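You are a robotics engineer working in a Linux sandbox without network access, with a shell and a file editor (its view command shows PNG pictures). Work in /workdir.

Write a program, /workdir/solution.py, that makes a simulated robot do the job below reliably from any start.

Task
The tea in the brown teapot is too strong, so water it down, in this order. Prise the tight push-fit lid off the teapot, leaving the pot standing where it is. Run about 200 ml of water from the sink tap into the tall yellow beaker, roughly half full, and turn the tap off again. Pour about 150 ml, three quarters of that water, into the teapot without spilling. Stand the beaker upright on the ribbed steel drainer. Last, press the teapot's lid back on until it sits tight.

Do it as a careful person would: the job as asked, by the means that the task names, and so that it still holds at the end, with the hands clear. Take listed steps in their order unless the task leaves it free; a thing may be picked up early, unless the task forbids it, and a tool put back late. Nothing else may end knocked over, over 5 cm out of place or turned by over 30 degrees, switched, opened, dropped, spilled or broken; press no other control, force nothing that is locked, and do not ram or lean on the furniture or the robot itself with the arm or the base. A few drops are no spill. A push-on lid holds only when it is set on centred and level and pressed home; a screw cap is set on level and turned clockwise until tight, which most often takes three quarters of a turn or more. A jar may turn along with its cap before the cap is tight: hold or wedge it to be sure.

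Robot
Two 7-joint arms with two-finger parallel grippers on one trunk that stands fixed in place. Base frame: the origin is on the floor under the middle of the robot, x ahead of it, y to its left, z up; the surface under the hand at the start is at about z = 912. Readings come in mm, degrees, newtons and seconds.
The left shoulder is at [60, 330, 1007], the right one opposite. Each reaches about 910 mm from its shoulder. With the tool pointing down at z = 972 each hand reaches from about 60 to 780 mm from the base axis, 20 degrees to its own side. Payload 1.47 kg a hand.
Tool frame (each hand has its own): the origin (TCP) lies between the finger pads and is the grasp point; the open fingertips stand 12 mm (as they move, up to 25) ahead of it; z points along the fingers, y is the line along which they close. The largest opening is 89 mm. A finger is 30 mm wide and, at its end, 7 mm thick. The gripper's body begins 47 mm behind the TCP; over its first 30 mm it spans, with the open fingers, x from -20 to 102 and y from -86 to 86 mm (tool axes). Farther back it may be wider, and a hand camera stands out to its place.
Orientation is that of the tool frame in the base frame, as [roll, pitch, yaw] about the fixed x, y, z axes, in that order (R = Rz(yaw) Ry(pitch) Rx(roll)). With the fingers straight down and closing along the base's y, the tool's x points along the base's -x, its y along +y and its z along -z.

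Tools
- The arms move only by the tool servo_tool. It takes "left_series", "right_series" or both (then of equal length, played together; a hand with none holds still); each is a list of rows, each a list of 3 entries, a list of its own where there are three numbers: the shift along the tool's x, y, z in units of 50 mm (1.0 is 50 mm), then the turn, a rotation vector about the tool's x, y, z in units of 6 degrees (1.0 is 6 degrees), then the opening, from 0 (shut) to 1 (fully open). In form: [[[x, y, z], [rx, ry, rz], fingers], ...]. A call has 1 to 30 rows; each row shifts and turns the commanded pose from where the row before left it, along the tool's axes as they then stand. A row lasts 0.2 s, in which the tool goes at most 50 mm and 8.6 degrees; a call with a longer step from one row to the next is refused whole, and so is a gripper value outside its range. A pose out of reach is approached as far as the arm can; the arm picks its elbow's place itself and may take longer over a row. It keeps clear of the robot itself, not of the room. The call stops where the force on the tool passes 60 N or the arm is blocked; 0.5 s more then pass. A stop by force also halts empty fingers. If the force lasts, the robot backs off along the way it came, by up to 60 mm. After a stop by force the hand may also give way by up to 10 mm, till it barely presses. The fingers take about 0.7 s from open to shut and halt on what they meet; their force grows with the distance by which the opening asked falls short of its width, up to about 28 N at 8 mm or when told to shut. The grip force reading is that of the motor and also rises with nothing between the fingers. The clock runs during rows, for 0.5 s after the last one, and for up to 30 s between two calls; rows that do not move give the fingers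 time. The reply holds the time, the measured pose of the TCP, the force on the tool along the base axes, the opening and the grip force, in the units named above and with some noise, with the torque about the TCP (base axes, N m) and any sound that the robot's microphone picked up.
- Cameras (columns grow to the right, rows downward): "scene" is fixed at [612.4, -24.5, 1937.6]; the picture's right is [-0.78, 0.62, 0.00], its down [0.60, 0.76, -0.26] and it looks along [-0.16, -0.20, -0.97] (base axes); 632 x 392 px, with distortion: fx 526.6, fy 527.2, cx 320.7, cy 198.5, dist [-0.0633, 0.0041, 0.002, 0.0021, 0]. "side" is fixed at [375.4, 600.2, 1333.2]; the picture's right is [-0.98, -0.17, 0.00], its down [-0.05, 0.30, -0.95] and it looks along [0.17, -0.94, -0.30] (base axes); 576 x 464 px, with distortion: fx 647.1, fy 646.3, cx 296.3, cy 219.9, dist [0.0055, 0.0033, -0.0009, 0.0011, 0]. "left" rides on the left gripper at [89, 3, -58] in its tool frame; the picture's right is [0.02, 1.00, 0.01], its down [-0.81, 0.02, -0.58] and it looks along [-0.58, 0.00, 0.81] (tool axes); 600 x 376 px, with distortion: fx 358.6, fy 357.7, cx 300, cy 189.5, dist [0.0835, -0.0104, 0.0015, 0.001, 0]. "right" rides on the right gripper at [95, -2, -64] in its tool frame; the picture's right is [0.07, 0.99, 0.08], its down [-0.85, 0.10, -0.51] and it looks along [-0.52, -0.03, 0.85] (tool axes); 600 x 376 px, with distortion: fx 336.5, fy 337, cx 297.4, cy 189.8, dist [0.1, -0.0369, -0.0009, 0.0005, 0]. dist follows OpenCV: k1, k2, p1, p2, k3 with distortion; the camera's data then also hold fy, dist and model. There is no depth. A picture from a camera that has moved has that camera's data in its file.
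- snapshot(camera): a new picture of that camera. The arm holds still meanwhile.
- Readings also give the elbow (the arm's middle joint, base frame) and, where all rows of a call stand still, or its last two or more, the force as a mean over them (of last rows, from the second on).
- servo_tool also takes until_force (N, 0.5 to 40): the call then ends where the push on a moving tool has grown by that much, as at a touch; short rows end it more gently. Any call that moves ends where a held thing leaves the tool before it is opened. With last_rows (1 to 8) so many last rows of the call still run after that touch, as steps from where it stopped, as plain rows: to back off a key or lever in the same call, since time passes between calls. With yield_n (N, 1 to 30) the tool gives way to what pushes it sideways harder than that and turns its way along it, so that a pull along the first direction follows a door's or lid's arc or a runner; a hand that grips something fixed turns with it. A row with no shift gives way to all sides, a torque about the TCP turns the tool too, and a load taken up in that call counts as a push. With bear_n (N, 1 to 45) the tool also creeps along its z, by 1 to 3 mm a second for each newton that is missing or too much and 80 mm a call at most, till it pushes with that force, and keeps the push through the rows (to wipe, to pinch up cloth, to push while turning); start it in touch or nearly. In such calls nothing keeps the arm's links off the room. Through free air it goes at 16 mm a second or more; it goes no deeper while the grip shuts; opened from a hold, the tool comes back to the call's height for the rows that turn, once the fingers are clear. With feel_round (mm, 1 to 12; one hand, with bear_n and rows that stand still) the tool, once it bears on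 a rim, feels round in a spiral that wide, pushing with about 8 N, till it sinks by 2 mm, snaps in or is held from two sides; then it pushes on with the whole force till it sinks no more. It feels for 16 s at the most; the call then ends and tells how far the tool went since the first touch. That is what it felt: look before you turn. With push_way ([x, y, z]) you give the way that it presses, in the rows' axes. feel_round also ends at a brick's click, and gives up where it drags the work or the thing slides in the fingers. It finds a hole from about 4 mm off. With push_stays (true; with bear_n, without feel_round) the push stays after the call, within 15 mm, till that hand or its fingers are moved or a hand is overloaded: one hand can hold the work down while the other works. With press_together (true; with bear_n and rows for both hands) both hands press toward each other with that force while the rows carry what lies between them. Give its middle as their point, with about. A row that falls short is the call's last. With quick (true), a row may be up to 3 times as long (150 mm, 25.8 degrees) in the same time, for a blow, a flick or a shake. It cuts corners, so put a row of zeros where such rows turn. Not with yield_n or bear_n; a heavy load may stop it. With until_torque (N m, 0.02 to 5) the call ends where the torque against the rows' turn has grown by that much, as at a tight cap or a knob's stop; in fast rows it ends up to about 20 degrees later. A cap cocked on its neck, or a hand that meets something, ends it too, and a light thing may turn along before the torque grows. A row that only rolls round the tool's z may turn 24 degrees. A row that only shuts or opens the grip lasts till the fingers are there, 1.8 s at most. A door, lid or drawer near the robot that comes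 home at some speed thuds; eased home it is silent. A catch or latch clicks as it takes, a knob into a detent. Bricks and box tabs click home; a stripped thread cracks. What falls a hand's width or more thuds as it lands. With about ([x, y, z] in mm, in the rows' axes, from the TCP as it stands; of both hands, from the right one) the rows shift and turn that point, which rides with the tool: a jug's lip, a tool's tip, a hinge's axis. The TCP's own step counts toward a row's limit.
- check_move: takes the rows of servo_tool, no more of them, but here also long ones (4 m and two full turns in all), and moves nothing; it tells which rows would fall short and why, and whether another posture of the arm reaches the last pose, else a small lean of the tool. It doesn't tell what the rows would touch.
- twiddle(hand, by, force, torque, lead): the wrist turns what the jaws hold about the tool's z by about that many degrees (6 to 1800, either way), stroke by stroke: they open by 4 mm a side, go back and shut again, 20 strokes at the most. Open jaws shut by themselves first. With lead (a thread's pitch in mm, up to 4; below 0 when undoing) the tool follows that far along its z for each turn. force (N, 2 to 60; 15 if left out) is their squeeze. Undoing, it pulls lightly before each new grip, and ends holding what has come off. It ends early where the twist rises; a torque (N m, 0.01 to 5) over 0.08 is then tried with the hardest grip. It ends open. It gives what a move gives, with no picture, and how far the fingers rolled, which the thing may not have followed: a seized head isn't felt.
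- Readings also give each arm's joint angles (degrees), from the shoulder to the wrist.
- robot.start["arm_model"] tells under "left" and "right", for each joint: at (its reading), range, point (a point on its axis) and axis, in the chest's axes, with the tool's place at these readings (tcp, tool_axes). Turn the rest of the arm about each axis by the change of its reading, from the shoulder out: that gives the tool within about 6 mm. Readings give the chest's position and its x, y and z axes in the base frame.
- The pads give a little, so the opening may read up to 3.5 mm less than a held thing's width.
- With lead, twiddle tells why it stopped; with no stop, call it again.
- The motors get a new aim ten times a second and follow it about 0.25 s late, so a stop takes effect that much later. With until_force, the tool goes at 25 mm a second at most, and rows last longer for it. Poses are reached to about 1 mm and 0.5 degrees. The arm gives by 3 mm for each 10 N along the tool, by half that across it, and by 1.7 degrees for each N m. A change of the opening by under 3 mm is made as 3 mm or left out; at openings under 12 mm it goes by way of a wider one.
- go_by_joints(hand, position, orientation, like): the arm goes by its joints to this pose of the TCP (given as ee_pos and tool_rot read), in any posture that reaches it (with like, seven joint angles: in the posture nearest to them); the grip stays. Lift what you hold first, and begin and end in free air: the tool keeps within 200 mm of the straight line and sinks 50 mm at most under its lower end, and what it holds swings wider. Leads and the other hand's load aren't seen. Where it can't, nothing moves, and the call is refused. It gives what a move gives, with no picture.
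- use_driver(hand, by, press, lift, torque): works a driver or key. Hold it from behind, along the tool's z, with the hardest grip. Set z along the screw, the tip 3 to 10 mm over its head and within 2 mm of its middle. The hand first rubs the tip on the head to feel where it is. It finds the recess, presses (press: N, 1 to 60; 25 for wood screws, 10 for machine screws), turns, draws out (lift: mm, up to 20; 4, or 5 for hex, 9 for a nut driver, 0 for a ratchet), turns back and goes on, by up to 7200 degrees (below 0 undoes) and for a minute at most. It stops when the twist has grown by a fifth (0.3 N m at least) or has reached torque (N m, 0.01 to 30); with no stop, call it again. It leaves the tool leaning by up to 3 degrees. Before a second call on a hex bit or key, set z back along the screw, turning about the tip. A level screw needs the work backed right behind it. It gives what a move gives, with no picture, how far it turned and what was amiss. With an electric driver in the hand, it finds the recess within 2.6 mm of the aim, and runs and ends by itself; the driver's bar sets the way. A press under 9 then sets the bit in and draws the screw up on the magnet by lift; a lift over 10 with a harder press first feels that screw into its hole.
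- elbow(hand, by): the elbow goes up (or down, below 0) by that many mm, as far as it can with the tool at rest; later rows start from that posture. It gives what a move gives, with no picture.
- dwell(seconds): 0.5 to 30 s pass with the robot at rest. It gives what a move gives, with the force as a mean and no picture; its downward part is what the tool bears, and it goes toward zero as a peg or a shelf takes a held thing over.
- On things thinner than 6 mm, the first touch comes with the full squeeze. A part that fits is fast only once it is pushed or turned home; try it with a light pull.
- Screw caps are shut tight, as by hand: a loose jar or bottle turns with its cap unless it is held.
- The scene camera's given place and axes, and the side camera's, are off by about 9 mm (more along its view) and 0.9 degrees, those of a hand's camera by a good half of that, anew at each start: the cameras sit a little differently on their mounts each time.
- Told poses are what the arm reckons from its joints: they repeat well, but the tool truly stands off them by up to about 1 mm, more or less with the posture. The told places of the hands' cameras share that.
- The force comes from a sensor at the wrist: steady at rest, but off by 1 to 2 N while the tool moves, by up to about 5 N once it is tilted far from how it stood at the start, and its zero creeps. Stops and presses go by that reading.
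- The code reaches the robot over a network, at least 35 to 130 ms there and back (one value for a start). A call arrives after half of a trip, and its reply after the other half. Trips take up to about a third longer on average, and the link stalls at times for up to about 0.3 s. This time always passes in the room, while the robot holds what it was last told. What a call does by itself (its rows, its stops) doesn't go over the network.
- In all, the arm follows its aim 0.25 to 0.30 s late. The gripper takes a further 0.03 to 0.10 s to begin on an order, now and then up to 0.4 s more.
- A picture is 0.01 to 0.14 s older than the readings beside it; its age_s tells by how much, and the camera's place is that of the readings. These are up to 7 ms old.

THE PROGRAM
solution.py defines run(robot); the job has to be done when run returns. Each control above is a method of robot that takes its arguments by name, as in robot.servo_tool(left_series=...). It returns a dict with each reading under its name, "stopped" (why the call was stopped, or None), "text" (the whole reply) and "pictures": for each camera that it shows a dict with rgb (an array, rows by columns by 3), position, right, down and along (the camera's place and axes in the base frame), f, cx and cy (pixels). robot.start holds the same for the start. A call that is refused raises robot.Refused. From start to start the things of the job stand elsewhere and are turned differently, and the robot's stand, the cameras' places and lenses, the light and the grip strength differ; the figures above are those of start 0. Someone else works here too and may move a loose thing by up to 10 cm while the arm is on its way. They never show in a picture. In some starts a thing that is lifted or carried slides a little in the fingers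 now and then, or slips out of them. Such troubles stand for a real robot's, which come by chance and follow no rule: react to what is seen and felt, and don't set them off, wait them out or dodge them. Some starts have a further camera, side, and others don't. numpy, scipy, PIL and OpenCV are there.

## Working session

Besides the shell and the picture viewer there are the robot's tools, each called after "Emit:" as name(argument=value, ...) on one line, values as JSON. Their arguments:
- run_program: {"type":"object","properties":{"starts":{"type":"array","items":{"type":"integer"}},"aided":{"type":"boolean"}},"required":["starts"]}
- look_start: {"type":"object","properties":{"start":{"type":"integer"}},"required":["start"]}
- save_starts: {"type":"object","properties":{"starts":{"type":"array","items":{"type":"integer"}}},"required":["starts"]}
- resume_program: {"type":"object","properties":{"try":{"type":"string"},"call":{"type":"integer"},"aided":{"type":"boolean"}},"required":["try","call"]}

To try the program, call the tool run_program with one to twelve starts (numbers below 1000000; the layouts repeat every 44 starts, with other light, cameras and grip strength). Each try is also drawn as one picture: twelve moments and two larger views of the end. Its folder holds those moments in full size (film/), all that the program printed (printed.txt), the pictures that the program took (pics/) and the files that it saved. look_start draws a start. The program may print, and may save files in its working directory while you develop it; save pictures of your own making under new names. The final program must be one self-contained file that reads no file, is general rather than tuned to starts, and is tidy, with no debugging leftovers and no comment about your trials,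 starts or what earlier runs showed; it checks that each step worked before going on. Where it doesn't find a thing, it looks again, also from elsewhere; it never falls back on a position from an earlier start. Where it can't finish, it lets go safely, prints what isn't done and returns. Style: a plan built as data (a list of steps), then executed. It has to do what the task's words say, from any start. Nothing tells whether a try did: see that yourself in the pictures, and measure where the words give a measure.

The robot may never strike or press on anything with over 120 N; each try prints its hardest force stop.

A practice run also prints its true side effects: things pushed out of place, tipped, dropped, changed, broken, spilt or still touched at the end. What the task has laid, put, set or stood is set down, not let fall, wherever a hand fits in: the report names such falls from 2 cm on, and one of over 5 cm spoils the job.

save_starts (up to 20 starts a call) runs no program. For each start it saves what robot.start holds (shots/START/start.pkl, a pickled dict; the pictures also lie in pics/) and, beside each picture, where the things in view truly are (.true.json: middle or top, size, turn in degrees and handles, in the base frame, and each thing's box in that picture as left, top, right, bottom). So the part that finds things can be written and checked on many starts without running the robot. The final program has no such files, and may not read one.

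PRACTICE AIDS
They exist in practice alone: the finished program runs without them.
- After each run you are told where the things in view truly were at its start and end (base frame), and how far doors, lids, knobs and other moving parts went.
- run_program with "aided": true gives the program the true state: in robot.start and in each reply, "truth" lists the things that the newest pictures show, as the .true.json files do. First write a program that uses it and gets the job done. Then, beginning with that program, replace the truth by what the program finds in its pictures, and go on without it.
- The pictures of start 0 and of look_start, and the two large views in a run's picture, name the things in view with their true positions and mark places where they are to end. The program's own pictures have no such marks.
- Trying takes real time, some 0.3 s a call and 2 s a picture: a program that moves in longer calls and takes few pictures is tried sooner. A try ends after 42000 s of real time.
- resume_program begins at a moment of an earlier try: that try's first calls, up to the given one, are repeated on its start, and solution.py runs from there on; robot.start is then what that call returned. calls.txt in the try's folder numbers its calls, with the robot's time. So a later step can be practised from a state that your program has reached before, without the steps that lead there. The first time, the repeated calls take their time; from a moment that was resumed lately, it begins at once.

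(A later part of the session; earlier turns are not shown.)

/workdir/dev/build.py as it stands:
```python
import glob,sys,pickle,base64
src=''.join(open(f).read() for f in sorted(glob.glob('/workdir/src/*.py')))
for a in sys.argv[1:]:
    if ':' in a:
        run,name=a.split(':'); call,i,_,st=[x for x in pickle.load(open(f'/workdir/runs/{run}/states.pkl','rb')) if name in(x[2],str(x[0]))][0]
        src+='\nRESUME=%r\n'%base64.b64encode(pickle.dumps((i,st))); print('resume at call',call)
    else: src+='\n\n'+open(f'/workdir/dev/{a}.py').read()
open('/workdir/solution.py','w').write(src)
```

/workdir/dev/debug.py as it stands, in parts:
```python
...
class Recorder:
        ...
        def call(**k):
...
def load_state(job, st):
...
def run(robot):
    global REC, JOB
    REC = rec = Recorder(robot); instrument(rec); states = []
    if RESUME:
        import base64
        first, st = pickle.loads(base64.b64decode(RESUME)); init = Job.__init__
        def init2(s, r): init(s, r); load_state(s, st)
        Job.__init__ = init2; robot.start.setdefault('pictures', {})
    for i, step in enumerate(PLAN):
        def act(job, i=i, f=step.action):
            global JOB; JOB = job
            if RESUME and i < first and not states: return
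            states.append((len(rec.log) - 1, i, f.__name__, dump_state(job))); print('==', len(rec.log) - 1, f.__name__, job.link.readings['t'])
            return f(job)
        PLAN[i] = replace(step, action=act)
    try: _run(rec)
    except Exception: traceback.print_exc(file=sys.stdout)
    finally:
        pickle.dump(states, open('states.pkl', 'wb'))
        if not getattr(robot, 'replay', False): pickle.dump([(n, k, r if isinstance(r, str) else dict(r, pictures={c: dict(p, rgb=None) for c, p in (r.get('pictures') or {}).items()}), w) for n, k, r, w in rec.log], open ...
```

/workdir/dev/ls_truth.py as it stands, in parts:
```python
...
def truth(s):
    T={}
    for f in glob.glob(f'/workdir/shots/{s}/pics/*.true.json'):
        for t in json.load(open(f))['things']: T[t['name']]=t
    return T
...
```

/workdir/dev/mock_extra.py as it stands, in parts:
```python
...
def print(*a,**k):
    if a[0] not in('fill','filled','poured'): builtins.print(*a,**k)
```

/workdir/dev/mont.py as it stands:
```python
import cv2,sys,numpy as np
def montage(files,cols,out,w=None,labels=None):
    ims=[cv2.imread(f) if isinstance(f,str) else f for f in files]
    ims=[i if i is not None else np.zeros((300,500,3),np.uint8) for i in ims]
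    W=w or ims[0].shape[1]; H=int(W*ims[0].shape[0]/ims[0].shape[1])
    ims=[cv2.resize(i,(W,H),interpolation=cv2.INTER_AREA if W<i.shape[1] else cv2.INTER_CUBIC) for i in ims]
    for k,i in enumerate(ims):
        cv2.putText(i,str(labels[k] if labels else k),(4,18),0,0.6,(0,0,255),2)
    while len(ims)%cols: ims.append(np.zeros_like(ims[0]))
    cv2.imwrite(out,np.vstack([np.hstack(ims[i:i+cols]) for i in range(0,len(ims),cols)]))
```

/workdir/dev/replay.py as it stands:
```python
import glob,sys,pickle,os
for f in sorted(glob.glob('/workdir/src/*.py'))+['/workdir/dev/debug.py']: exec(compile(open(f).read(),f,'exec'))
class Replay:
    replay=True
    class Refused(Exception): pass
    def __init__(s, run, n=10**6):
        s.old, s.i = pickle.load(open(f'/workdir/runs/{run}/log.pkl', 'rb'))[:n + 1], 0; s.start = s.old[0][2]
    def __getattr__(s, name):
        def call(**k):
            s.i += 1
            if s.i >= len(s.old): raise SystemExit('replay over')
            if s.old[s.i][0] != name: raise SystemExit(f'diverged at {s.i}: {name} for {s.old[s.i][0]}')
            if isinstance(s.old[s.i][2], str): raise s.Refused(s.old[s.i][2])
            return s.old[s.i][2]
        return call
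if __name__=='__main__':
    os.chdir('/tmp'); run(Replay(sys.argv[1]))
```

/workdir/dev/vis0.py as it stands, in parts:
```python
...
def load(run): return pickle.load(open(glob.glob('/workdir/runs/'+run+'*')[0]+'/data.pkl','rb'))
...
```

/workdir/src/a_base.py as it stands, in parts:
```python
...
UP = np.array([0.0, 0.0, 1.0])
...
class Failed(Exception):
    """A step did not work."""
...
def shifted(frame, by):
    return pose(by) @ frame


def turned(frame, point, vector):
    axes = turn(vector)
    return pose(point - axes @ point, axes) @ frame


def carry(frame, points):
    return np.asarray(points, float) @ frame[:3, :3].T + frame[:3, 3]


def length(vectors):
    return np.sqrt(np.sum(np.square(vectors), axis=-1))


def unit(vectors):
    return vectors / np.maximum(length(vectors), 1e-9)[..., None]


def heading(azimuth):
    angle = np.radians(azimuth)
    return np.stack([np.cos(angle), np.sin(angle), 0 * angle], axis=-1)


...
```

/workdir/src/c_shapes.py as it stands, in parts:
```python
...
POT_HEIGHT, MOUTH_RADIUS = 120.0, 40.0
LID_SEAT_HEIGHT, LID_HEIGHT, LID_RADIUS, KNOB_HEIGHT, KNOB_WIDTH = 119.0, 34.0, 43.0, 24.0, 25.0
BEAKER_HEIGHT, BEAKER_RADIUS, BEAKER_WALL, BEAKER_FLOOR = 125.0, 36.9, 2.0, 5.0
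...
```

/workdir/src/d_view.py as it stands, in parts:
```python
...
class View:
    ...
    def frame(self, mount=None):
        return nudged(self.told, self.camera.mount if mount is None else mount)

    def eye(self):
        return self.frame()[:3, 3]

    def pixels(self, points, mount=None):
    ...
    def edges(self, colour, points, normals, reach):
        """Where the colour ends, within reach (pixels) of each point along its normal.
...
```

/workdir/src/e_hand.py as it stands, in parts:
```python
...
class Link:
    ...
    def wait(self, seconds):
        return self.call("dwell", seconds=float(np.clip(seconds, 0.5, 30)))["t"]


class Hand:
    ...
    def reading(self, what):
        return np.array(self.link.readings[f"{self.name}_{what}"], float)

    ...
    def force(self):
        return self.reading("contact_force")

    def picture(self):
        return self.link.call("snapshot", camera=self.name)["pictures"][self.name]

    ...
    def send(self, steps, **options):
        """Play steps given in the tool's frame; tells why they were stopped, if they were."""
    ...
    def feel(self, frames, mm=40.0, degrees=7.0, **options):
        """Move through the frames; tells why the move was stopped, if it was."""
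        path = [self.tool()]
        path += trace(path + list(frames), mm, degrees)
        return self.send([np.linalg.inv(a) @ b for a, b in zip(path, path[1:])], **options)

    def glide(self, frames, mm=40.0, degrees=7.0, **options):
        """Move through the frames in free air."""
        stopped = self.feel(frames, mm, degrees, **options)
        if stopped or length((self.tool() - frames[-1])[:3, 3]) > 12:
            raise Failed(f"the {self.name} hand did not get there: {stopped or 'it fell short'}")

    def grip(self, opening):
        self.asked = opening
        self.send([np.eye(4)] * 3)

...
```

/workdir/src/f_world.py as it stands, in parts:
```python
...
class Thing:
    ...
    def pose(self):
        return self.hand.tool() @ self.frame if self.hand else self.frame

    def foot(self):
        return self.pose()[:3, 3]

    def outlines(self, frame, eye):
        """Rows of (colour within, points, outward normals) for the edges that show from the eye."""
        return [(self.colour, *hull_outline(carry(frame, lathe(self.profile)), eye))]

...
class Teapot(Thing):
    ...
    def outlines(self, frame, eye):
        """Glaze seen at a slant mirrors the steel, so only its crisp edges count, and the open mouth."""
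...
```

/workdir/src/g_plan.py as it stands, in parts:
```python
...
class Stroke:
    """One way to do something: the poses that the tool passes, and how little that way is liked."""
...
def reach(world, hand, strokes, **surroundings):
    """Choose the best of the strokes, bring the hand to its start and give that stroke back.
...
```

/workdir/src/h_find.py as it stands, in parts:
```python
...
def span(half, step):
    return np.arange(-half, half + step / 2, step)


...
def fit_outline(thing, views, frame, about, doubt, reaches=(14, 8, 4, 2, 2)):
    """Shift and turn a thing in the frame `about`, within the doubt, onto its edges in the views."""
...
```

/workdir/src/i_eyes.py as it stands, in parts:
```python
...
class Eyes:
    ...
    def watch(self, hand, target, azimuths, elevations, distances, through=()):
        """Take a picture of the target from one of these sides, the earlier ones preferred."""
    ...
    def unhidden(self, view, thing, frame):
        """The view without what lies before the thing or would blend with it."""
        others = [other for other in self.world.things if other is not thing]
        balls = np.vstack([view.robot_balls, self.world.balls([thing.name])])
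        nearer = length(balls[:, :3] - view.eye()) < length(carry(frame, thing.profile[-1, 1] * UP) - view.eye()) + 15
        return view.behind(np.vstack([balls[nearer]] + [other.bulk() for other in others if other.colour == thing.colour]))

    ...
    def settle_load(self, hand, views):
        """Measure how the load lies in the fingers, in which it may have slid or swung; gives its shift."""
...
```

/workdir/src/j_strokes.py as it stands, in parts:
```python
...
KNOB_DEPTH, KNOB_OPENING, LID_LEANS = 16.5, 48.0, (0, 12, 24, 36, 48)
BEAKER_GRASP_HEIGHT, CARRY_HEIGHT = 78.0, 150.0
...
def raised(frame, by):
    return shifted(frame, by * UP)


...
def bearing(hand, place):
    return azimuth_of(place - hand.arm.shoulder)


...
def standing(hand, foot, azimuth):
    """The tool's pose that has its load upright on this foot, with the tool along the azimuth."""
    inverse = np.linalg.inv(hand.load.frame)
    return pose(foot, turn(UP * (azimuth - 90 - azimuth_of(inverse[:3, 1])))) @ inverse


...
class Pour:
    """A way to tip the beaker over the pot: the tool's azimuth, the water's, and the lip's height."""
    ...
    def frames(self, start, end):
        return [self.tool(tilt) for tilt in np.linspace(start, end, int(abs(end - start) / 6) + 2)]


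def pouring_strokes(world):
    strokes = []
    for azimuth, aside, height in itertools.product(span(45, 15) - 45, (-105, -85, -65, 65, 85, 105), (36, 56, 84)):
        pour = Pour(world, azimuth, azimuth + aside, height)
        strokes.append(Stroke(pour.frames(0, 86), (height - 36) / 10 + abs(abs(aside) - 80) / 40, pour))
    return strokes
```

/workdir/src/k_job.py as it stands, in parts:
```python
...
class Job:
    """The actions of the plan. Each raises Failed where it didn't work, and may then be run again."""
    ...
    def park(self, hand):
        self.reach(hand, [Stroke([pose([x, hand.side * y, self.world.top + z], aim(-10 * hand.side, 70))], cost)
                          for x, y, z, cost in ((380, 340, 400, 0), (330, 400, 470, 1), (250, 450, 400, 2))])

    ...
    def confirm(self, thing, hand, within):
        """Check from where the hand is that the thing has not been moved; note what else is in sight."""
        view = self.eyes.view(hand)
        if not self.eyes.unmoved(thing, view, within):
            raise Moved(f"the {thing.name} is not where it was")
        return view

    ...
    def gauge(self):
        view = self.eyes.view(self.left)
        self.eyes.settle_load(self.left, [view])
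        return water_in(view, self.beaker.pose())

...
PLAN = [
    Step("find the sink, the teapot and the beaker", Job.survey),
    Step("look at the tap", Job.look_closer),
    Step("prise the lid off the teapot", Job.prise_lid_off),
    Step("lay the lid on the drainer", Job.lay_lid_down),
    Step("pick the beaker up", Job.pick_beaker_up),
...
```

```bash
cd /workdir; sed -i "s/if not getattr(robot, 'replay', False)/if getattr(robot, 'replay', False) is not True/" dev/debug.py; grep "^fill " runs/019_start46/printed.txt; sed -n 68,106p runs/019_start46/calls.txt | tr '\n' ';'; ls runs/019_start46/pics/*.png | xargs -n1 basename | tr '\n' ' '
```

```text
fill 93.5 7.0 26.50356778797146 34.592 0.0 [ 0.1  0.2 -0.1]
fill 96.3 7.0 50.96839959225281 55.800000000000004 8.737439930100452 [ 1.4  0.7 -0.2]
fill 99.1 7.0 78.49133537206933 78.848 9.283529925731745 [-0.2  0.2 -0.3]
fill 101.9 7.0 101.93679918450562 104.712 9.065093927479191 [-0.3  0.2 -0.3]
fill 104.6 7.0 129.45973496432214 132.288 9.239044590201061 [ 1.   0.8 -0.1]
fill 107.1 7.0 152.90519877675843 161.984 9.307267325488382 [-0.7  0.2 -0.3]
fill 108.8 7.0 175.33129459734965 179.92000000000002 9.58026100056846 [-0.9  0.1 -0.1]
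68 107.1 s dwell;69 107.2 s snapshot;70 108.8 s dwell;71 109.0 s snapshot;72 110.3 s servo_tool;73 112.1 s servo_tool;74 113.1 s servo_tool;75 114.8 s servo_tool;76 115.9 s servo_tool;77 117.5 s servo_tool;78 117.6 s snapshot;79 122.3 s dwell;80 122.4 s snapshot;81 124.3 s servo_tool;82 124.4 s snapshot;83 126.5 s servo_tool;84 130.1 s servo_tool;85 135.8 s servo_tool;86 139.1 s servo_tool;87 141.8 s servo_tool;88 141.9 s snapshot;89 142.0 s snapshot;90 144.5 s servo_tool;91 150.2 s servo_tool;92 152.9 s dwell;93 155.2 s servo_tool;94 156.8 s dwell;95 156.9 s snapshot;96 158.1 s servo_tool;97 164.8 s servo_tool;98 166.6 s servo_tool;99 169.2 s dwell;100 171.7 s servo_tool;101 173.3 s dwell;102 173.4 s snapshot;103 178.3 s servo_tool;104 181.1 s servo_tool;105 184.5 s servo_tool;106 187.2 s servo_tool;000_left.png 000_right.png 000_scene.png 000_side.png 003_left.png 006_right.png 008_left.png 011_left.png 015_right.png 017_right.png 021_right.png 025_right.png 028_right.png 034_right.png 042_right.png 047_left.png 050_left.png 053_left.png 055_left.png 059_left.png 067_right.png 075_left.png 077_left.png 080_left.png 082_left.png 085_left.png 087_left.png 089_left.png 098_left.png 100_left.png 103_right.png 110_right.png 111_left.png 119_left.png 127_left.png 137_left.png 140_right.png 143_right.png 147_right.png 149_right.png 154_right.png 156_right.png 158_right.png 160_right.png 162_right.png 164_right.png 166_right.png 168_right.png 170_right.png 172_right.png 175_right.png 177_right.png 179_right.png 181_right.png 183_right.png 185_right.png 188_right.png 190_right.png 192_right.png 194_right.png 196_right.png 199_right.png 201_right.png 203_right.png 
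```

View /workdir/runs/019_start46/film.png

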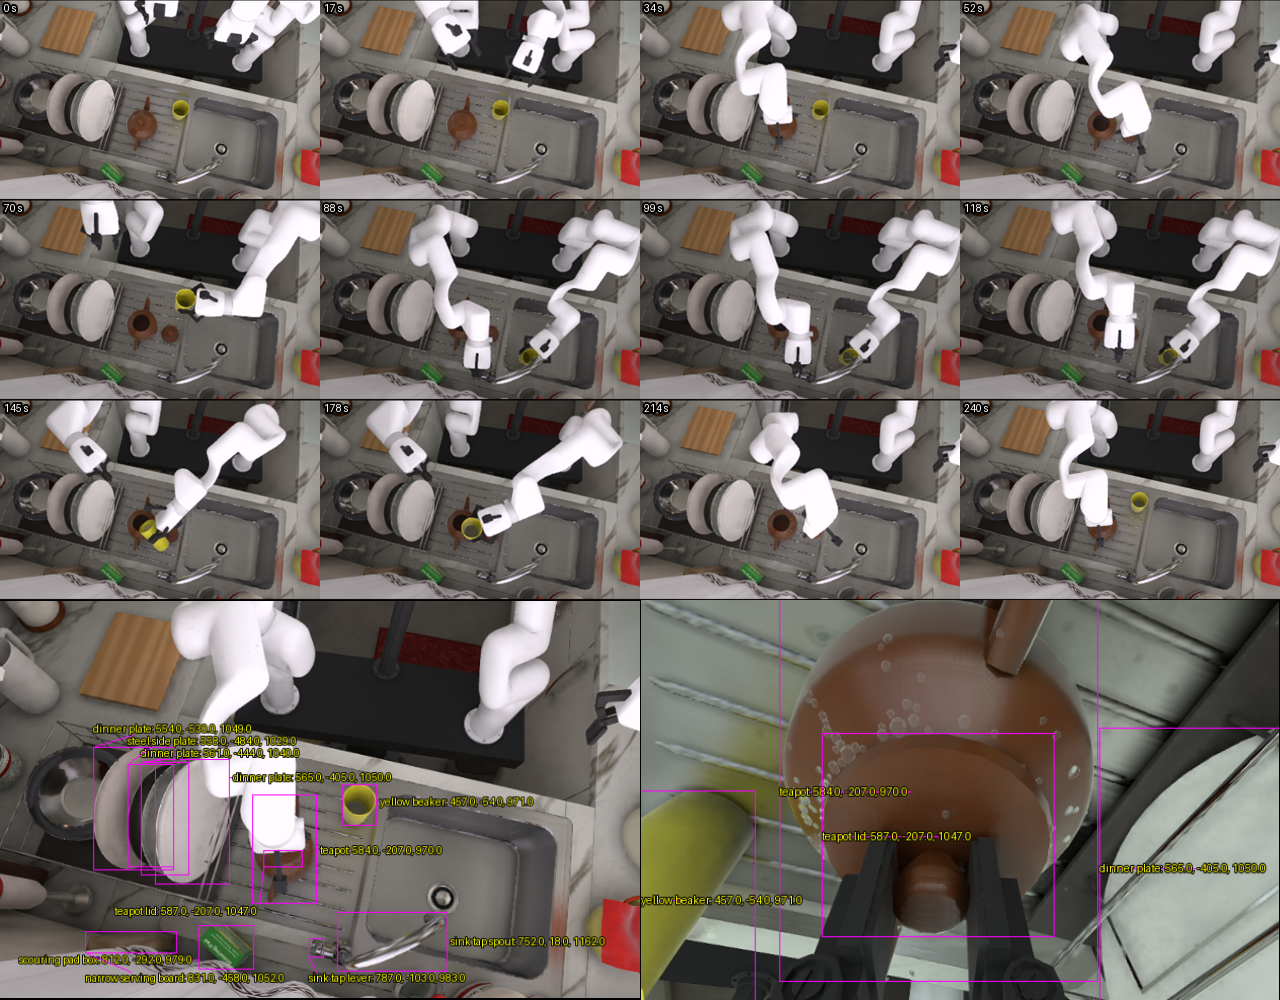

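```bash
cd /workdir; python - <<'E'
import sys; sys.path.insert(0,'dev')
from mont import *
n=['103_right','110_right','119_left','127_left','140_right','143_right']
montage([f'runs/019_start46/pics/{x}.png' for x in n],2,'/tmp/a.png',700,n)
E
```

```text
(no output)
```

View /tmp/a.png

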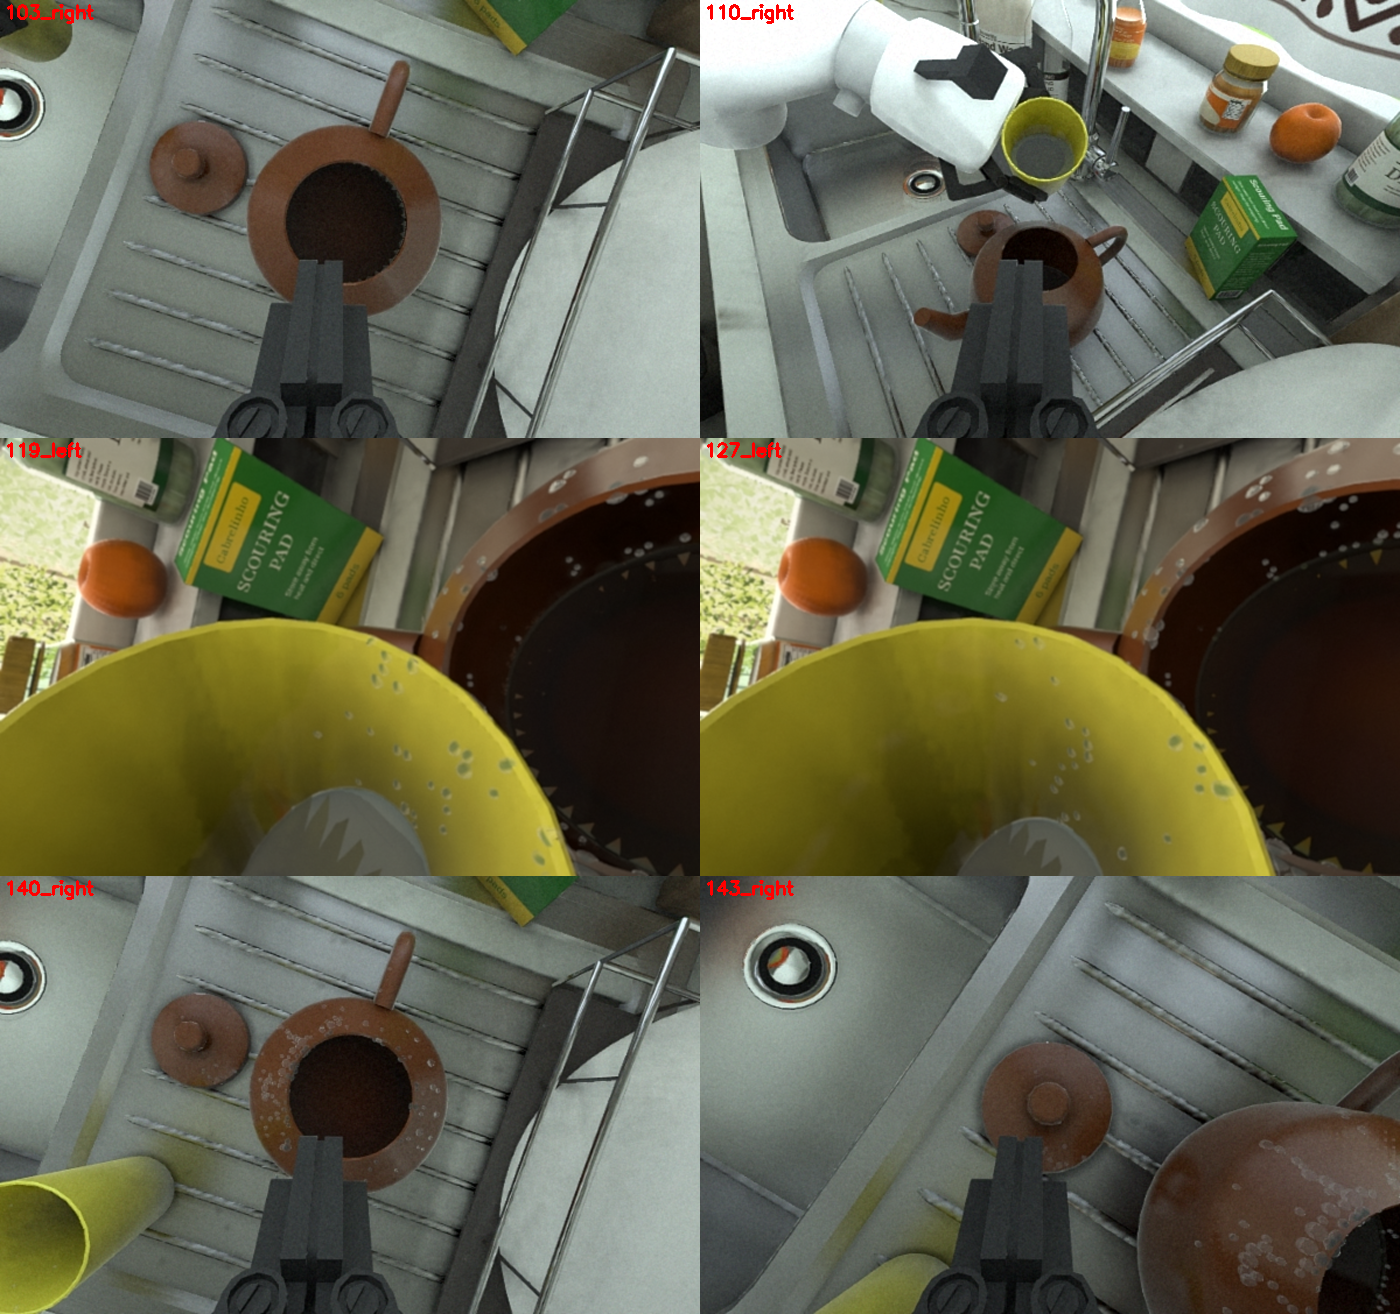

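```bash
cd /workdir; cat > dev/x2.py <<'E'
def tool(self, tilt):
    toward = heading(self.way)
    lip = (self.world.pot.foot() - np.interp(tilt, [0, 50, 85], [30, 4, 2]) * toward
           + (POT_HEIGHT + np.interp(tilt, [0, 55, 85], [CARRY_HEIGHT + 5, self.height-6, 14])) * UP)
    upright = standing(self.world.left, lip - BEAKER_RADIUS * toward - BEAKER_HEIGHT * UP, self.azimuth)
    return turned(upright, lip, tilt * np.cross(UP, toward))
Pour.tool=tool
def pour(self):
    hand, world = self.left, self.world
    self.right.grip(89)
    self.park(self.right)
    hand.glide(self.way_in[::-1], mm=20)
    pour = self.reach(hand, pouring_strokes(world)).note; print(pour.azimuth,pour.way,pour.height)
    hand.glide(pour.frames(0, 50), mm=20, degrees=4)
    mouth = self.pot.foot() + POT_HEIGHT * UP
    view = self.eyes.watch(self.right, mouth + 10 * UP, pour.way+90 + np.array([20, 35, 50, 65]), [25, 35, 45], [230, 300], ["teapot", "beaker"])
    for a,b in ((50,60),(60,66),(66,72),(72,78)):
        hand.glide(pour.frames(a, b), mm=20, degrees=1.5); self.right.picture(); self.left.picture()
    self.link.wait(2); self.right.picture()
    hand.glide(pour.frames(78, 50), mm=20, degrees=3); self.right.picture(); print(self.gauge())
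    raise Failed('x')
PLAN[9]=replace(PLAN[9],action=pour)
E
python dev/build.py debug x2 019_start46:pour
```

```text
resume at call 80
```

Emit:
resume_program(try="019_start46", call=80, aided=true)

```text
start 46: the program ran to its end; ended at 131 s after 5 calls; force stops 0; side effects: yellow cup is still touched; picture: runs/020_start46/film.png
truly, at the start (base frame, mm): teapot middle [583.0, -207.0, 970.0], turned -5.0 degrees; yellow beaker middle [495.0, -44.0, 971.0], turned 143.0 degrees; teapot lid middle [585.0, -207.0, 1045.0], turned -5.0 degrees
truly, at the end (base frame, mm): teapot middle [583.0, -207.0, 970.0], turned -5.0 degrees; yellow beaker middle [625.0, 159.0, 1122.0], turned -172.0 degrees; sink drainer top [575.0, -214.0, 909.0], turned -95.0 degrees; sink tap spout middle [752.0, 18.0, 1162.0], turned to -52.0 degrees (shut 0.0, open 60.0); washing up liquid bottle cap middle [835.0, 118.0, 1152.0], turned -56.0 degrees; washing up liquid bottle middle [837.0, 118.0, 1035.0], turned -56.0 degrees; hand wash bottle middle [844.0, 263.0, 1038.0], turned -57.0 degrees; teapot lid middle [599.0, -70.0, 926.0], turned 7.0 degrees; dinner plate middle [565.0, -405.0, 1050.0], turned -95.0 degrees; dinner plate middle [561.0, -444.0, 1040.0], turned -95.0 degrees; sink tap lever middle [787.0, -103.0, 983.0], turned to -0.0 degrees (shut 0.0, open 40.0); steel side plate middle [558.0, -484.0, 1029.0], turned -95.0 degrees; dinner plate middle [554.0, -530.0, 1049.0], turned -95.0 degrees; plug middle [851.0, 416.0, 927.0], turned -117.0 degrees; honey jar lid middle [935.0, -162.0, 1112.0], turned -149.0 degrees
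truly, parts that move: sink tap spout turns from 0 (shut) to 60 (open) degrees: -52 at the start, -52 to -52 on the way, -52 at the end; sink tap lever turns from 0 (shut) to 40 (open) degrees: 0 at the start, 0 to 7.2 on the way, -0 at the end
== 2 pour 122.4
Traceback (most recent call last):
  File "solution.py", line 1612, in run
    try: _run(rec)
         ~~~~^^^^^
  File "solution.py", line 1536, in run
    step.action(job)
    ~~~~~~~~~~~^^^^^
  File "solution.py", line 1610, in act
    return f(job)
  File "solution.py", line 1631, in pour
    pour = self.reach(hand, pouring_strokes(world)).note; print(pour.azimuth,pour.way,pour.height)
           ~~~~~~~~~~^^^^^^^^^^^^^^^^^^^^^^^^^^^^^^
  File "solution.py", line 1239, in reach
    return reach(self.world, hand, strokes, **surroundings)
  File "solution.py", line 812, in reach
    raise NoWay(f"the {hand.name} hand has no free way")
<run_path>.NoWay: the left hand has no free way
```

```bash
cd /workdir; sed -i 's/self.height-6, 14/self.height, 20/' dev/x2.py; sed -i 's/\[30, 4, 2\]/[30, 6, 4]/' dev/x2.py; python dev/build.py debug x2 019_start46:pour
```

```text
resume at call 80
```

Emit:
resume_program(try="019_start46", call=80, aided=true)

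```text
start 46: the program ran to its end; ended at 164 s after 26 calls; force stops 0; side effects: yellow cup tipped; yellow cup is still touched; picture: runs/021_start46/film.png
truly, at the start (base frame, mm): teapot middle [583.0, -207.0, 970.0], turned -5.0 degrees; yellow beaker middle [495.0, -44.0, 971.0], turned 143.0 degrees; teapot lid middle [585.0, -207.0, 1045.0], turned -5.0 degrees
truly, at the end (base frame, mm): teapot middle [583.0, -207.0, 970.0], turned -5.0 degrees; yellow beaker middle [630.0, -144.0, 1084.0], turned 159.0 degrees; sink drainer top [575.0, -214.0, 909.0], turned -95.0 degrees; teapot lid middle [599.0, -70.0, 926.0], turned 7.0 degrees; sink tap lever middle [787.0, -103.0, 983.0], turned to -0.0 degrees (shut 0.0, open 40.0); dinner plate middle [565.0, -405.0, 1050.0], turned -95.0 degrees; sink tap spout middle [752.0, 18.0, 1162.0], turned to -52.0 degrees (shut 0.0, open 60.0); dinner plate middle [561.0, -444.0, 1040.0], turned -95.0 degrees; scouring pad box middle [812.0, -292.0, 979.0], turned -121.0 degrees; steel side plate middle [558.0, -484.0, 1029.0], turned -95.0 degrees; honey jar lid middle [935.0, -162.0, 1112.0], turned -149.0 degrees; honey jar middle [935.0, -162.0, 1069.0], turned -149.0 degrees; dinner plate middle [554.0, -530.0, 1049.0], turned -95.0 degrees; orange middle [952.0, -256.0, 1053.0]; washing up liquid bottle cap middle [835.0, 118.0, 1152.0], turned -56.0 degrees; washing up liquid bottle middle [837.0, 118.0, 1035.0], turned -56.0 degrees
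truly, parts that move: sink tap spout turns from 0 (shut) to 60 (open) degrees: -52 at the start, -52 to -52 on the way, -52 at the end; sink tap lever turns from 0 (shut) to 40 (open) degrees: -0 at the start, -0 to -0 on the way, -0 at the end
== 2 pour 122.4
-60.0 -125.0 56
  .load 26 beaker 1 0.4 [-76.7   0.6  18.9] lean 50.0 (array([-0.9, -0.1,  0.3]), 50)
43.136
Traceback (most recent call last):
  File "solution.py", line 1612, in run
    try: _run(rec)
         ~~~~^^^^^
  File "solution.py", line 1536, in run
    step.action(job)
    ~~~~~~~~~~~^^^^^
  File "solution.py", line 1610, in act
    return f(job)
  File "solution.py", line 1639, in pour
    raise Failed('x')
<run_path>.Failed: x
```

```bash
cd /workdir; ls runs/021_start46 runs/021_start46/pics/*.png | xargs -n1 basename | tr '\n' ' '; python - <<'E'
import sys,glob; sys.path.insert(0,'dev')
from mont import *
n=sorted(glob.glob('runs/021_start46/pics/*right.png'))[-6:]
montage([cv2.imread(x)[40:330,110:510] for x in n],3,'/tmp/a.png',480,[x[-13:-4] for x in n])
E
```

```text
102_left.png 103_right.png 104_right.png 113_right.png 116_right.png 117_left.png 119_right.png 120_left.png 122_right.png 123_left.png 125_right.png 126_left.png 129_right.png 131_right.png 132_left.png 021_start46: calls.txt film film.png log.pkl pics printed.txt solution.py states.pkl 
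```

View /tmp/a.png

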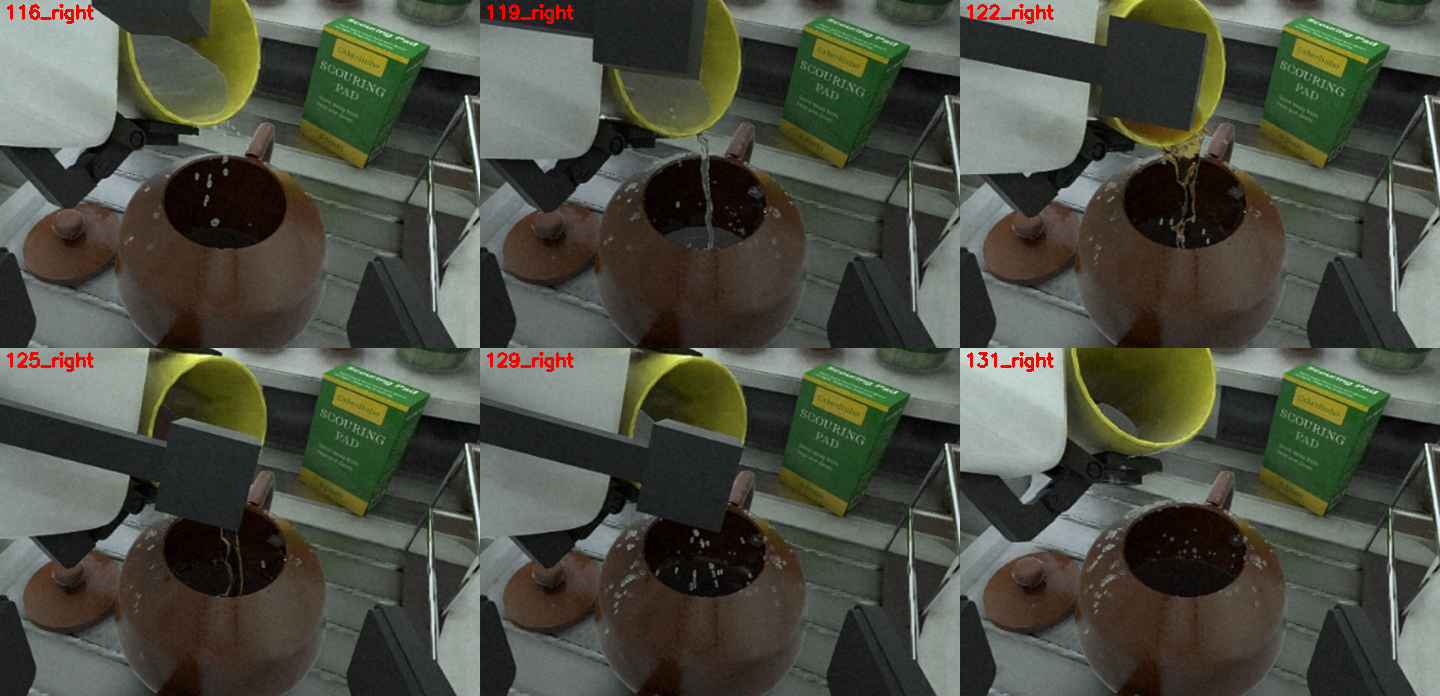

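```bash
cd /workdir; cat > dev/x3.py <<'E'
def press_lid_on(self):
    hand = self.right
    self.eyes.settle_load(hand, [self.eyes.view(hand)])
    def seated(azimuth): return standing(hand, self.pot.foot() + LID_SEAT_HEIGHT * UP, azimuth)
    azimuths = bearing(hand, self.pot.foot()) + span(90, 30)
    azimuth = self.reach(hand, [Stroke([raised(seated(each), 70), seated(each)], abs(each - azimuths.mean()) / 90, each) for each in azimuths], opening=KNOB_OPENING, without=["teapot"]).note
    def tell(w):
        h=self.link.readings.get('heard'); hand.picture(); l,p=REC.truth['teapot lid'],REC.truth['teapot']
        print(w,h,hand.tool()[:3,3]-seated(azimuth)[:3,3],hand.force(),hand.reading('ft_torque')*100,np.array(l['centre'])-(np.array(p['centre'])+2.3*heading(p['yaw'])),l.get('tilt'),p['centre'])
    self.confirm(self.pot, hand, 8)
    for off,tilt in (((0,0),0),((0,2.5),0),((0,4),0),((0,6),0),((-4,0),0),((0,9),0),((0,0),5),((0,0),-8)):
        S=turned(shifted(seated(azimuth),[*off,0]),self.pot.foot()+120*UP,[0,tilt,0])
        hand.glide([raised(S, 12)], mm=10)
        hand.feel([raised(S, 6), raised(S, -10)], mm=1.5, until_force=14); tell((off,tilt))
        hand.feel([raised(hand.tool(),12)],mm=3)
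    self.eyes.settle_load(hand, [self.eyes.view(hand)])
    S=shifted(seated(azimuth),[0,6,0]); hand.glide([raised(S, 12),raised(S, 4)], mm=10)
    hand.send([np.eye(4)]*3,bear_n=14,feel_round=7); print(self.link.readings['text'][:400]); tell('round')
    raise Failed('x')
PLAN[12]=replace(PLAN[12],action=press_lid_on)
E
python dev/build.py debug x3 019_start46:press_lid_on
```

```text
resume at call 124
```

Emit:
resume_program(try="019_start46", call=124, aided=true)

```text
start 46: the program ran to its end; ended at 269 s after 40 calls; force stops 0; side effects: teapot/cap is still touched; picture: runs/022_start46/film.png
truly, at the start (base frame, mm): teapot middle [583.0, -207.0, 970.0], turned -5.0 degrees; yellow beaker middle [495.0, -44.0, 971.0], turned 143.0 degrees; teapot lid middle [585.0, -207.0, 1045.0], turned -5.0 degrees
truly, at the end (base frame, mm): teapot middle [579.0, -206.0, 970.0], turned -5.0 degrees; yellow beaker middle [458.0, -56.0, 971.0], turned 128.0 degrees; teapot lid middle [585.0, -206.0, 1060.0], turned -36.0 degrees; dinner plate middle [565.0, -405.0, 1050.0], turned -95.0 degrees; dinner plate middle [561.0, -444.0, 1040.0], turned -95.0 degrees; sink tap lever middle [787.0, -103.0, 983.0], turned to -0.0 degrees (shut 0.0, open 40.0); scouring pad box middle [812.0, -292.0, 979.0], turned -121.0 degrees; steel side plate middle [558.0, -484.0, 1029.0], turned -95.0 degrees; sink tap spout middle [752.0, 18.0, 1162.0], turned to -52.0 degrees (shut 0.0, open 60.0); dinner plate middle [554.0, -530.0, 1049.0], turned -95.0 degrees; honey jar middle [935.0, -162.0, 1069.0], turned -149.0 degrees; narrow serving board middle [831.0, -458.0, 1052.0], turned -95.0 degrees; honey jar lid middle [935.0, -162.0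, 1112.0], turned -149.0 degrees; orange middle [952.0, -256.0, 1053.0]; dried mint jar middle [946.0, -357.0, 1092.0], turned -39.0 degrees; dried mint jar lid middle [946.0, -357.0, 1157.0], turned -39.0 degrees
truly, parts that move: sink tap spout turns from 0 (shut) to 60 (open) degrees: -52 at the start, -52 to -52 on the way, -52 at the end; sink tap lever turns from 0 (shut) to 40 (open) degrees: -0 at the start, -0 to -0 on the way, -0 at the end
12.2
  .load 5 lid 1 4.2 [-4.3  0.4 41.2] lean 0.4 (array([-1.4, -1.5, -1.2]), 0)
  .sight 7 teapot right True [ 584.5 -207.4  908.7] stand 1 (array([-0.8, -0.2, -0.3]), 0)
  # 9 ['press_lid_on'] servo_tool right stopped in row 15 (right hand): force  snap [-0.8, -0.4, 0.8]
((0, 0), 0) snap [ 0.3  0.4 -1.1] [-0.8 -0.4  0.8] [-3. -1.  2.] [ 1.7  1.2 74. ] 0 [583.0, -207.0, 970.0]
  # 11 ['press_lid_on'] servo_tool right  pop [-0.1, 0.1, -0.9]
((0, 2.5), 0) pop [ 1.4  3.1 -1.6] [-0.6 -0.5 11.5] [ 7. 11.  6.] [ 1.7  4.2 74. ] 0 [584.0, -207.0, 970.0]
  # 17 ['press_lid_on'] servo_tool right stopped in row 16 (right hand): force  None [0.1, 0.0, 0.1]
((0, 4), 0) pop [ 1.   4.5 -1.6] [0.1 0.  0.1] [ 1. -1.  0.] [ 1.7  5.2 74. ] 0 [584.0, -207.0, 970.0]
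((0, 6), 0) pop [ 0.1  6.7 -1.5] [-0.8 -1.  12.8] [23. 13.  6.] [ 0.7  7.2 74. ] 0 [584.0, -207.0, 970.0]
  # 25 ['press_lid_on'] servo_tool right stopped in row 16 (right hand): force  snap [1.4, 0.7, 0.3]
((-4, 0), 0) snap [-2.4 -0.2 -0.2] [1.4 0.7 0.3] [-6.  0.  0.] [-0.3 -0.8 75. ] 0 [582.0, -206.0, 970.0]
  # 27 ['press_lid_on'] servo_tool right  pop [-0.2, 0.1, -0.9]
  # 29 ['press_lid_on'] servo_tool right stopped in row 15 (right hand): force  None [-0.3, 0.0, 0.6]
((0, 9), 0) pop [ 1.6  8.9 -1.3] [-0.3  0.   0.6] [-1. -6.  0.] [ 4.7  9.2 74. ] 0 [581.0, -207.0, 970.0]
((0, 0), 5) pop [ 3.5  0.5 -1.8] [ 0.3  0.4 11.5] [-48.  -7.   2.] [ 5.7  1.2 74. ] 0 [581.0, -207.0, 970.0]
  # 37 ['press_lid_on'] servo_tool right stopped in row 16 (right hand): force  None [1.0, 0.5, 1.1]
((0, 0), -8) pop [-4.7  0.9  2.3] [1.  0.5 1.1] [-6. -4.  0.] [ 4.7  1.2 78. ] 11 [579.0, -206.0, 970.0]
Traceback (most recent call last):
  File "solution.py", line 1612, in run
    try: _run(rec)
         ~~~~^^^^^
  File "solution.py", line 1536, in run
    step.action(job)
    ~~~~~~~~~~~^^^^^
  File "solution.py", line 1610, in act
    return f(job)
  File "solution.py", line 1634, in press_lid_on
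    self.eyes.settle_load(hand, [self.eyes.view(hand)])
    ~~~~~~~~~~~~~~~~~~~~~^^^^^^^^^^^^^^^^^^^^^^^^^^^^^^
  File "solution.py", line 1572, in settle2
    r = settle(s, hand, views, *a, **k); t = hand.load; print('  .load', len(rec.log) - 1, t.name, len(views), round(r, 1), t.frame[:3, 3], 'lean', round(lean_of(t.pose()), 1), true_foot(rec, t)); return r
  File "solution.py", line 1096, in settle_load
    raise Failed(f"the {thing.name} can't be made out in the fingers")
<run_path>.Failed: the lid can't be made out in the fingers
```

```bash
cd /workdir; cat > dev/logs.py <<'E'
import pickle,glob,cv2
def load_log(run):
    log=pickle.load(open(f'/workdir/runs/{run}/log.pkl','rb')); files=sorted(glob.glob(f'/workdir/runs/{run}/pics/*.png'),key=lambda f:int(f.split('/')[-1].split('_')[0]))
    snaps=[r for n,k,r,w in log if n=='snapshot']
    for r,f in zip(snaps,files[-len(snaps):]):
        (c,p),=r['pictures'].items(); assert f.endswith(c+'.png'),(f,c); p['rgb']=cv2.imread(f)[...,::-1].copy()
    for c,p in log[0][2]['pictures'].items():
        f=f'/workdir/runs/{run}/pics/000_{c}.png'
        if f in files: p['rgb']=cv2.imread(f)[...,::-1].copy()
    return log
def find_run(x): return glob.glob(f'/workdir/runs/{x}*')[0].split('/')[-1] if not x.startswith('s') else sorted(glob.glob(f'/workdir/runs/*_start{x[1:]}'))[-1].split('/')[-1]
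E
cat > dev/pics.py <<'E'
import sys;sys.path.insert(0,'/workdir/dev')
from mont import *; from logs import *
log=load_log(find_run(sys.argv[1]))
idx=[i for i in eval(sys.argv[2]) if i<len(log) and log[i][0]=='snapshot']
montage([list(log[i][2]['pictures'].values())[0]['rgb'][...,::-1].copy() for i in idx],int(sys.argv[3]),'/tmp/a.png',int(sys.argv[4]),idx)
E
sed -i "s#pickle.load(open(f'/workdir/runs/{run}/log.pkl', 'rb'))#load_log(find_run(run))#; 1a sys.path.insert(0,'/workdir/dev'); from logs import *" dev/replay.py
cat > /tmp/t.py <<'E'
import sys; sys.path.insert(0,'/workdir/dev')
from replay import *
from mont import montage
log=load_log('022_start46'); st=[x for x in pickle.load(open('/workdir/runs/019_start46/states.pkl','rb')) if x[2]=='press_lid_on'][0][3]
r=Replay('022'); job=Job(r); load_state(job,st)
print([(i,l[0]) for i,l in enumerate(log[:9])], job.right.camera.mount, job.lid.frame, job.right.lens)
h=job.right; v=job.eyes.view(h); lid=job.lid
def draw(v,frames):
    im=cv2.resize(v.picture['rgb'][...,::-1],None,fx=2,fy=2,interpolation=cv2.INTER_CUBIC); im=np.clip(im*1.5,0,255).astype(np.uint8)
    u=job.eyes.unhidden(v,lid,frames[0]); im[cv2.resize(u.open,None,fx=2,fy=2)<.5]//=2
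    for f,c in zip(frames,((255,0,0),(0,255,0))):
        for col,p,n in lid.outlines(f,v.eye()):
            for q in v.pixels(p): cv2.circle(im,tuple((q*2+.5).round().astype(int)),1,c,-1)
    px,a,s,fo=u.edges(col,p,n,8)
    for q in px[fo]: cv2.circle(im,tuple((q*2+.5).round().astype(int)),2,(0,0,255),1)
    return im
f0=lid.pose(); job.eyes.settle_load(h,[v]); cv2.imwrite('/tmp/a.png',draw(v,[f0,lid.pose()])[150:,200:1000]); print(lid.frame, f0[:3,3],[t for t in log[5][2]['truth'] if 'teapot lid' in t['name']])
E
python /tmp/t.py
```

```text
[(0, 'start'), (1, 'snapshot'), (2, 'snapshot'), (3, 'snapshot'), (4, 'snapshot'), (5, 'snapshot'), (6, 'servo_tool'), (7, 'snapshot'), (8, 'servo_tool')] [-3.   2.   2.5  0.5  0.8  0. ] [[ 0.6  0.8  0.  -0.2]
 [ 0.8 -0.6 -0.   0. ]
 [-0.   0.  -1.  40.3]
 [ 0.   0.   0.   1. ]] [[  0.   -0.8  -0.6  86.4]
 [  1.    0.    0.    6.6]
 [ -0.   -0.6   0.8 -65. ]
 [  0.    0.    0.    1. ]]
[[ 0.6  0.8  0.  -4.3]
 [ 0.8 -0.6 -0.   0.4]
 [-0.   0.  -1.  41.2]
 [ 0.   0.   0.   1. ]] [ 598.7  -67.9 1098.7] [{'name': 'teapot lid', 'centre': [598.0, -70.0, 1116.0], 'size': [86.0, 86.0, 34.0], 'yaw': 7.0, 'tilt': 0, 'foot_top_z': [1099.0, 1133.0]}]
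```

View /tmp/a.png

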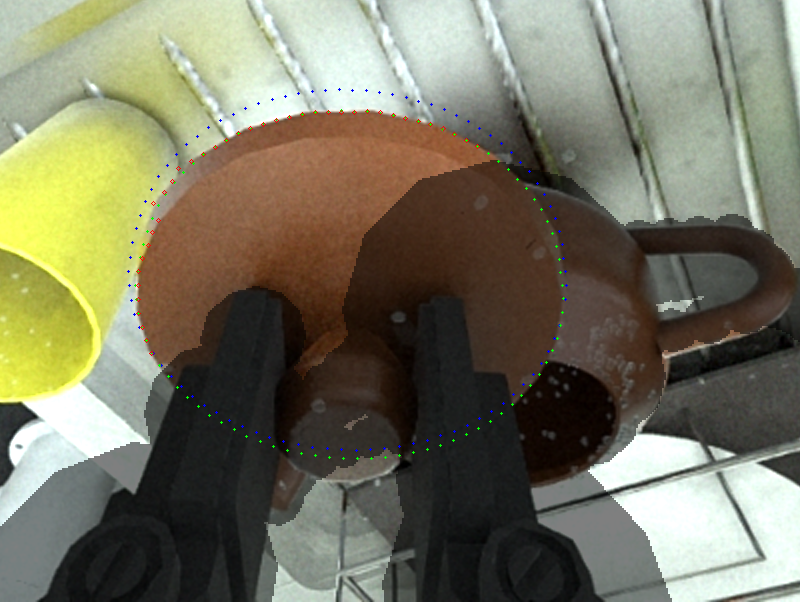

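```bash
cd /workdir; cat >> /tmp/t.py <<'E'
job.link.call('servo_tool'); v=job.eyes.view(h); pot=job.pot
T={t['name']:t for t in log[7][2]['truth']}; print(T['teapot'],T['teapot lid'], h.tool())
for d in ([30,30,.1,0,0,0],[30,30,12,0,0,0]):
    f=fit_outline(pot,[job.eyes.unhidden(v,pot,pot.frame)],pot.frame,pot.frame,d); print(f.frame[:3,3],len(f.points),f.share)
im=draw(v,[lid.pose(),lid.pose()])
for q in v.pixels(f.points): cv2.circle(im,tuple((q*2+.5).round().astype(int)),2,(255,255,0),1)
cv2.imwrite('/tmp/a.png',im[:,150:1050])
for s in job.eyes.sightings:
    fr=s.view.frame(); print(s.thing.name,s.view.camera.name,s.stand,round(length(s.seen_at)),carry(fr,s.seen_at)-s.offset-[*job.eyes.stands[s.stand],job.world.top],unit(fr[:3,:3]@s.seen_at))
E
python /tmp/t.py | tail -28
```

```text
 [   0.    -0.    -1.  1139.3]
 [   0.     0.     0.     1. ]]
[ 583.7 -208.2  909. ] 38 0.5277777777777778
[ 584.1 -208.3  910.4] 41 0.5774647887323944
beaker left 0 447 [ 5.  -2.4 -5.7] [ 0.6 -0.3 -0.8]
beaker right 0 521 [ 6.9  4.1 -7.4] [ 0.6  0.2 -0.7]
beaker left 0 457 [-1.1  2.3  4.3] [ 0.2 -0.6 -0.8]
beaker right 0 442 [ 0.8  2.  -4. ] [ 0.2  0.4 -0.9]
teapot right 1 573 [ 7.9 -2.2 -4.7] [ 0.7 -0.1 -0.7]
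teapot left 1 602 [-0.2 -0.5 -0.5] [ 0.3 -0.7 -0.7]
beaker left 0 242 [ 0.5 -0.4 -1.9] [ 0.4 -0.2 -0.9]
beaker right 0 260 [-0.1 -0.2  0.9] [ 0.4  0.2 -0.9]
teapot right 1 258 [0.3 0.4 2.2] [ 0. -0. -1.]
teapot right 1 258 [1.6 0.6 1.8] [-0.4 -0.1 -0.9]
teapot right 1 181 [2.  0.3 3.6] [-0.4 -0.1 -0.9]
teapot right 1 208 [-0.6 -0.1  1.8] [-0.3 -0.1 -0.9]
lid right 2 228 [-0.2  0.6 -1.8] [-0.3 -0.1 -0.9]
beaker left 0 235 [-0.   0.4  1. ] [ 0.2 -0.2 -0.9]
beaker left 0 207 [0.2 0.3 1. ] [ 0.  -0.4 -0.9]
beaker left 0 123 [-0.1 -0.  -0. ] [ 0.1 -0.7 -0.7]
beaker left 0 59 [-0.1 -0.  -0.1] [-0.  -0.7 -0.7]
teapot right 1 257 [ 0.5 -0.1  1.8] [ 0.1 -0.  -1. ]
teapot right 1 389 [ 2.6  5.  -9.3] [ 0.4  0.4 -0.8]
beaker left 3 200 [ 0.  -0.  -0.1] [ 0.  -0.5 -0.9]
teapot right 1 251 [ 0.3 -0.2  2.4] [ 0.1 -0.  -1. ]
lid right 2 247 [ 0.2 -0.5 -6.8] [ 0.1  0.  -1. ]
lid right 2 227 [ 0.1  0.2 -1.4] [-0.2 -0.3 -0.9]
lid right 2 155 [-0.4 -1.  -0.7] [-0.3 -0.4 -0.9]
```

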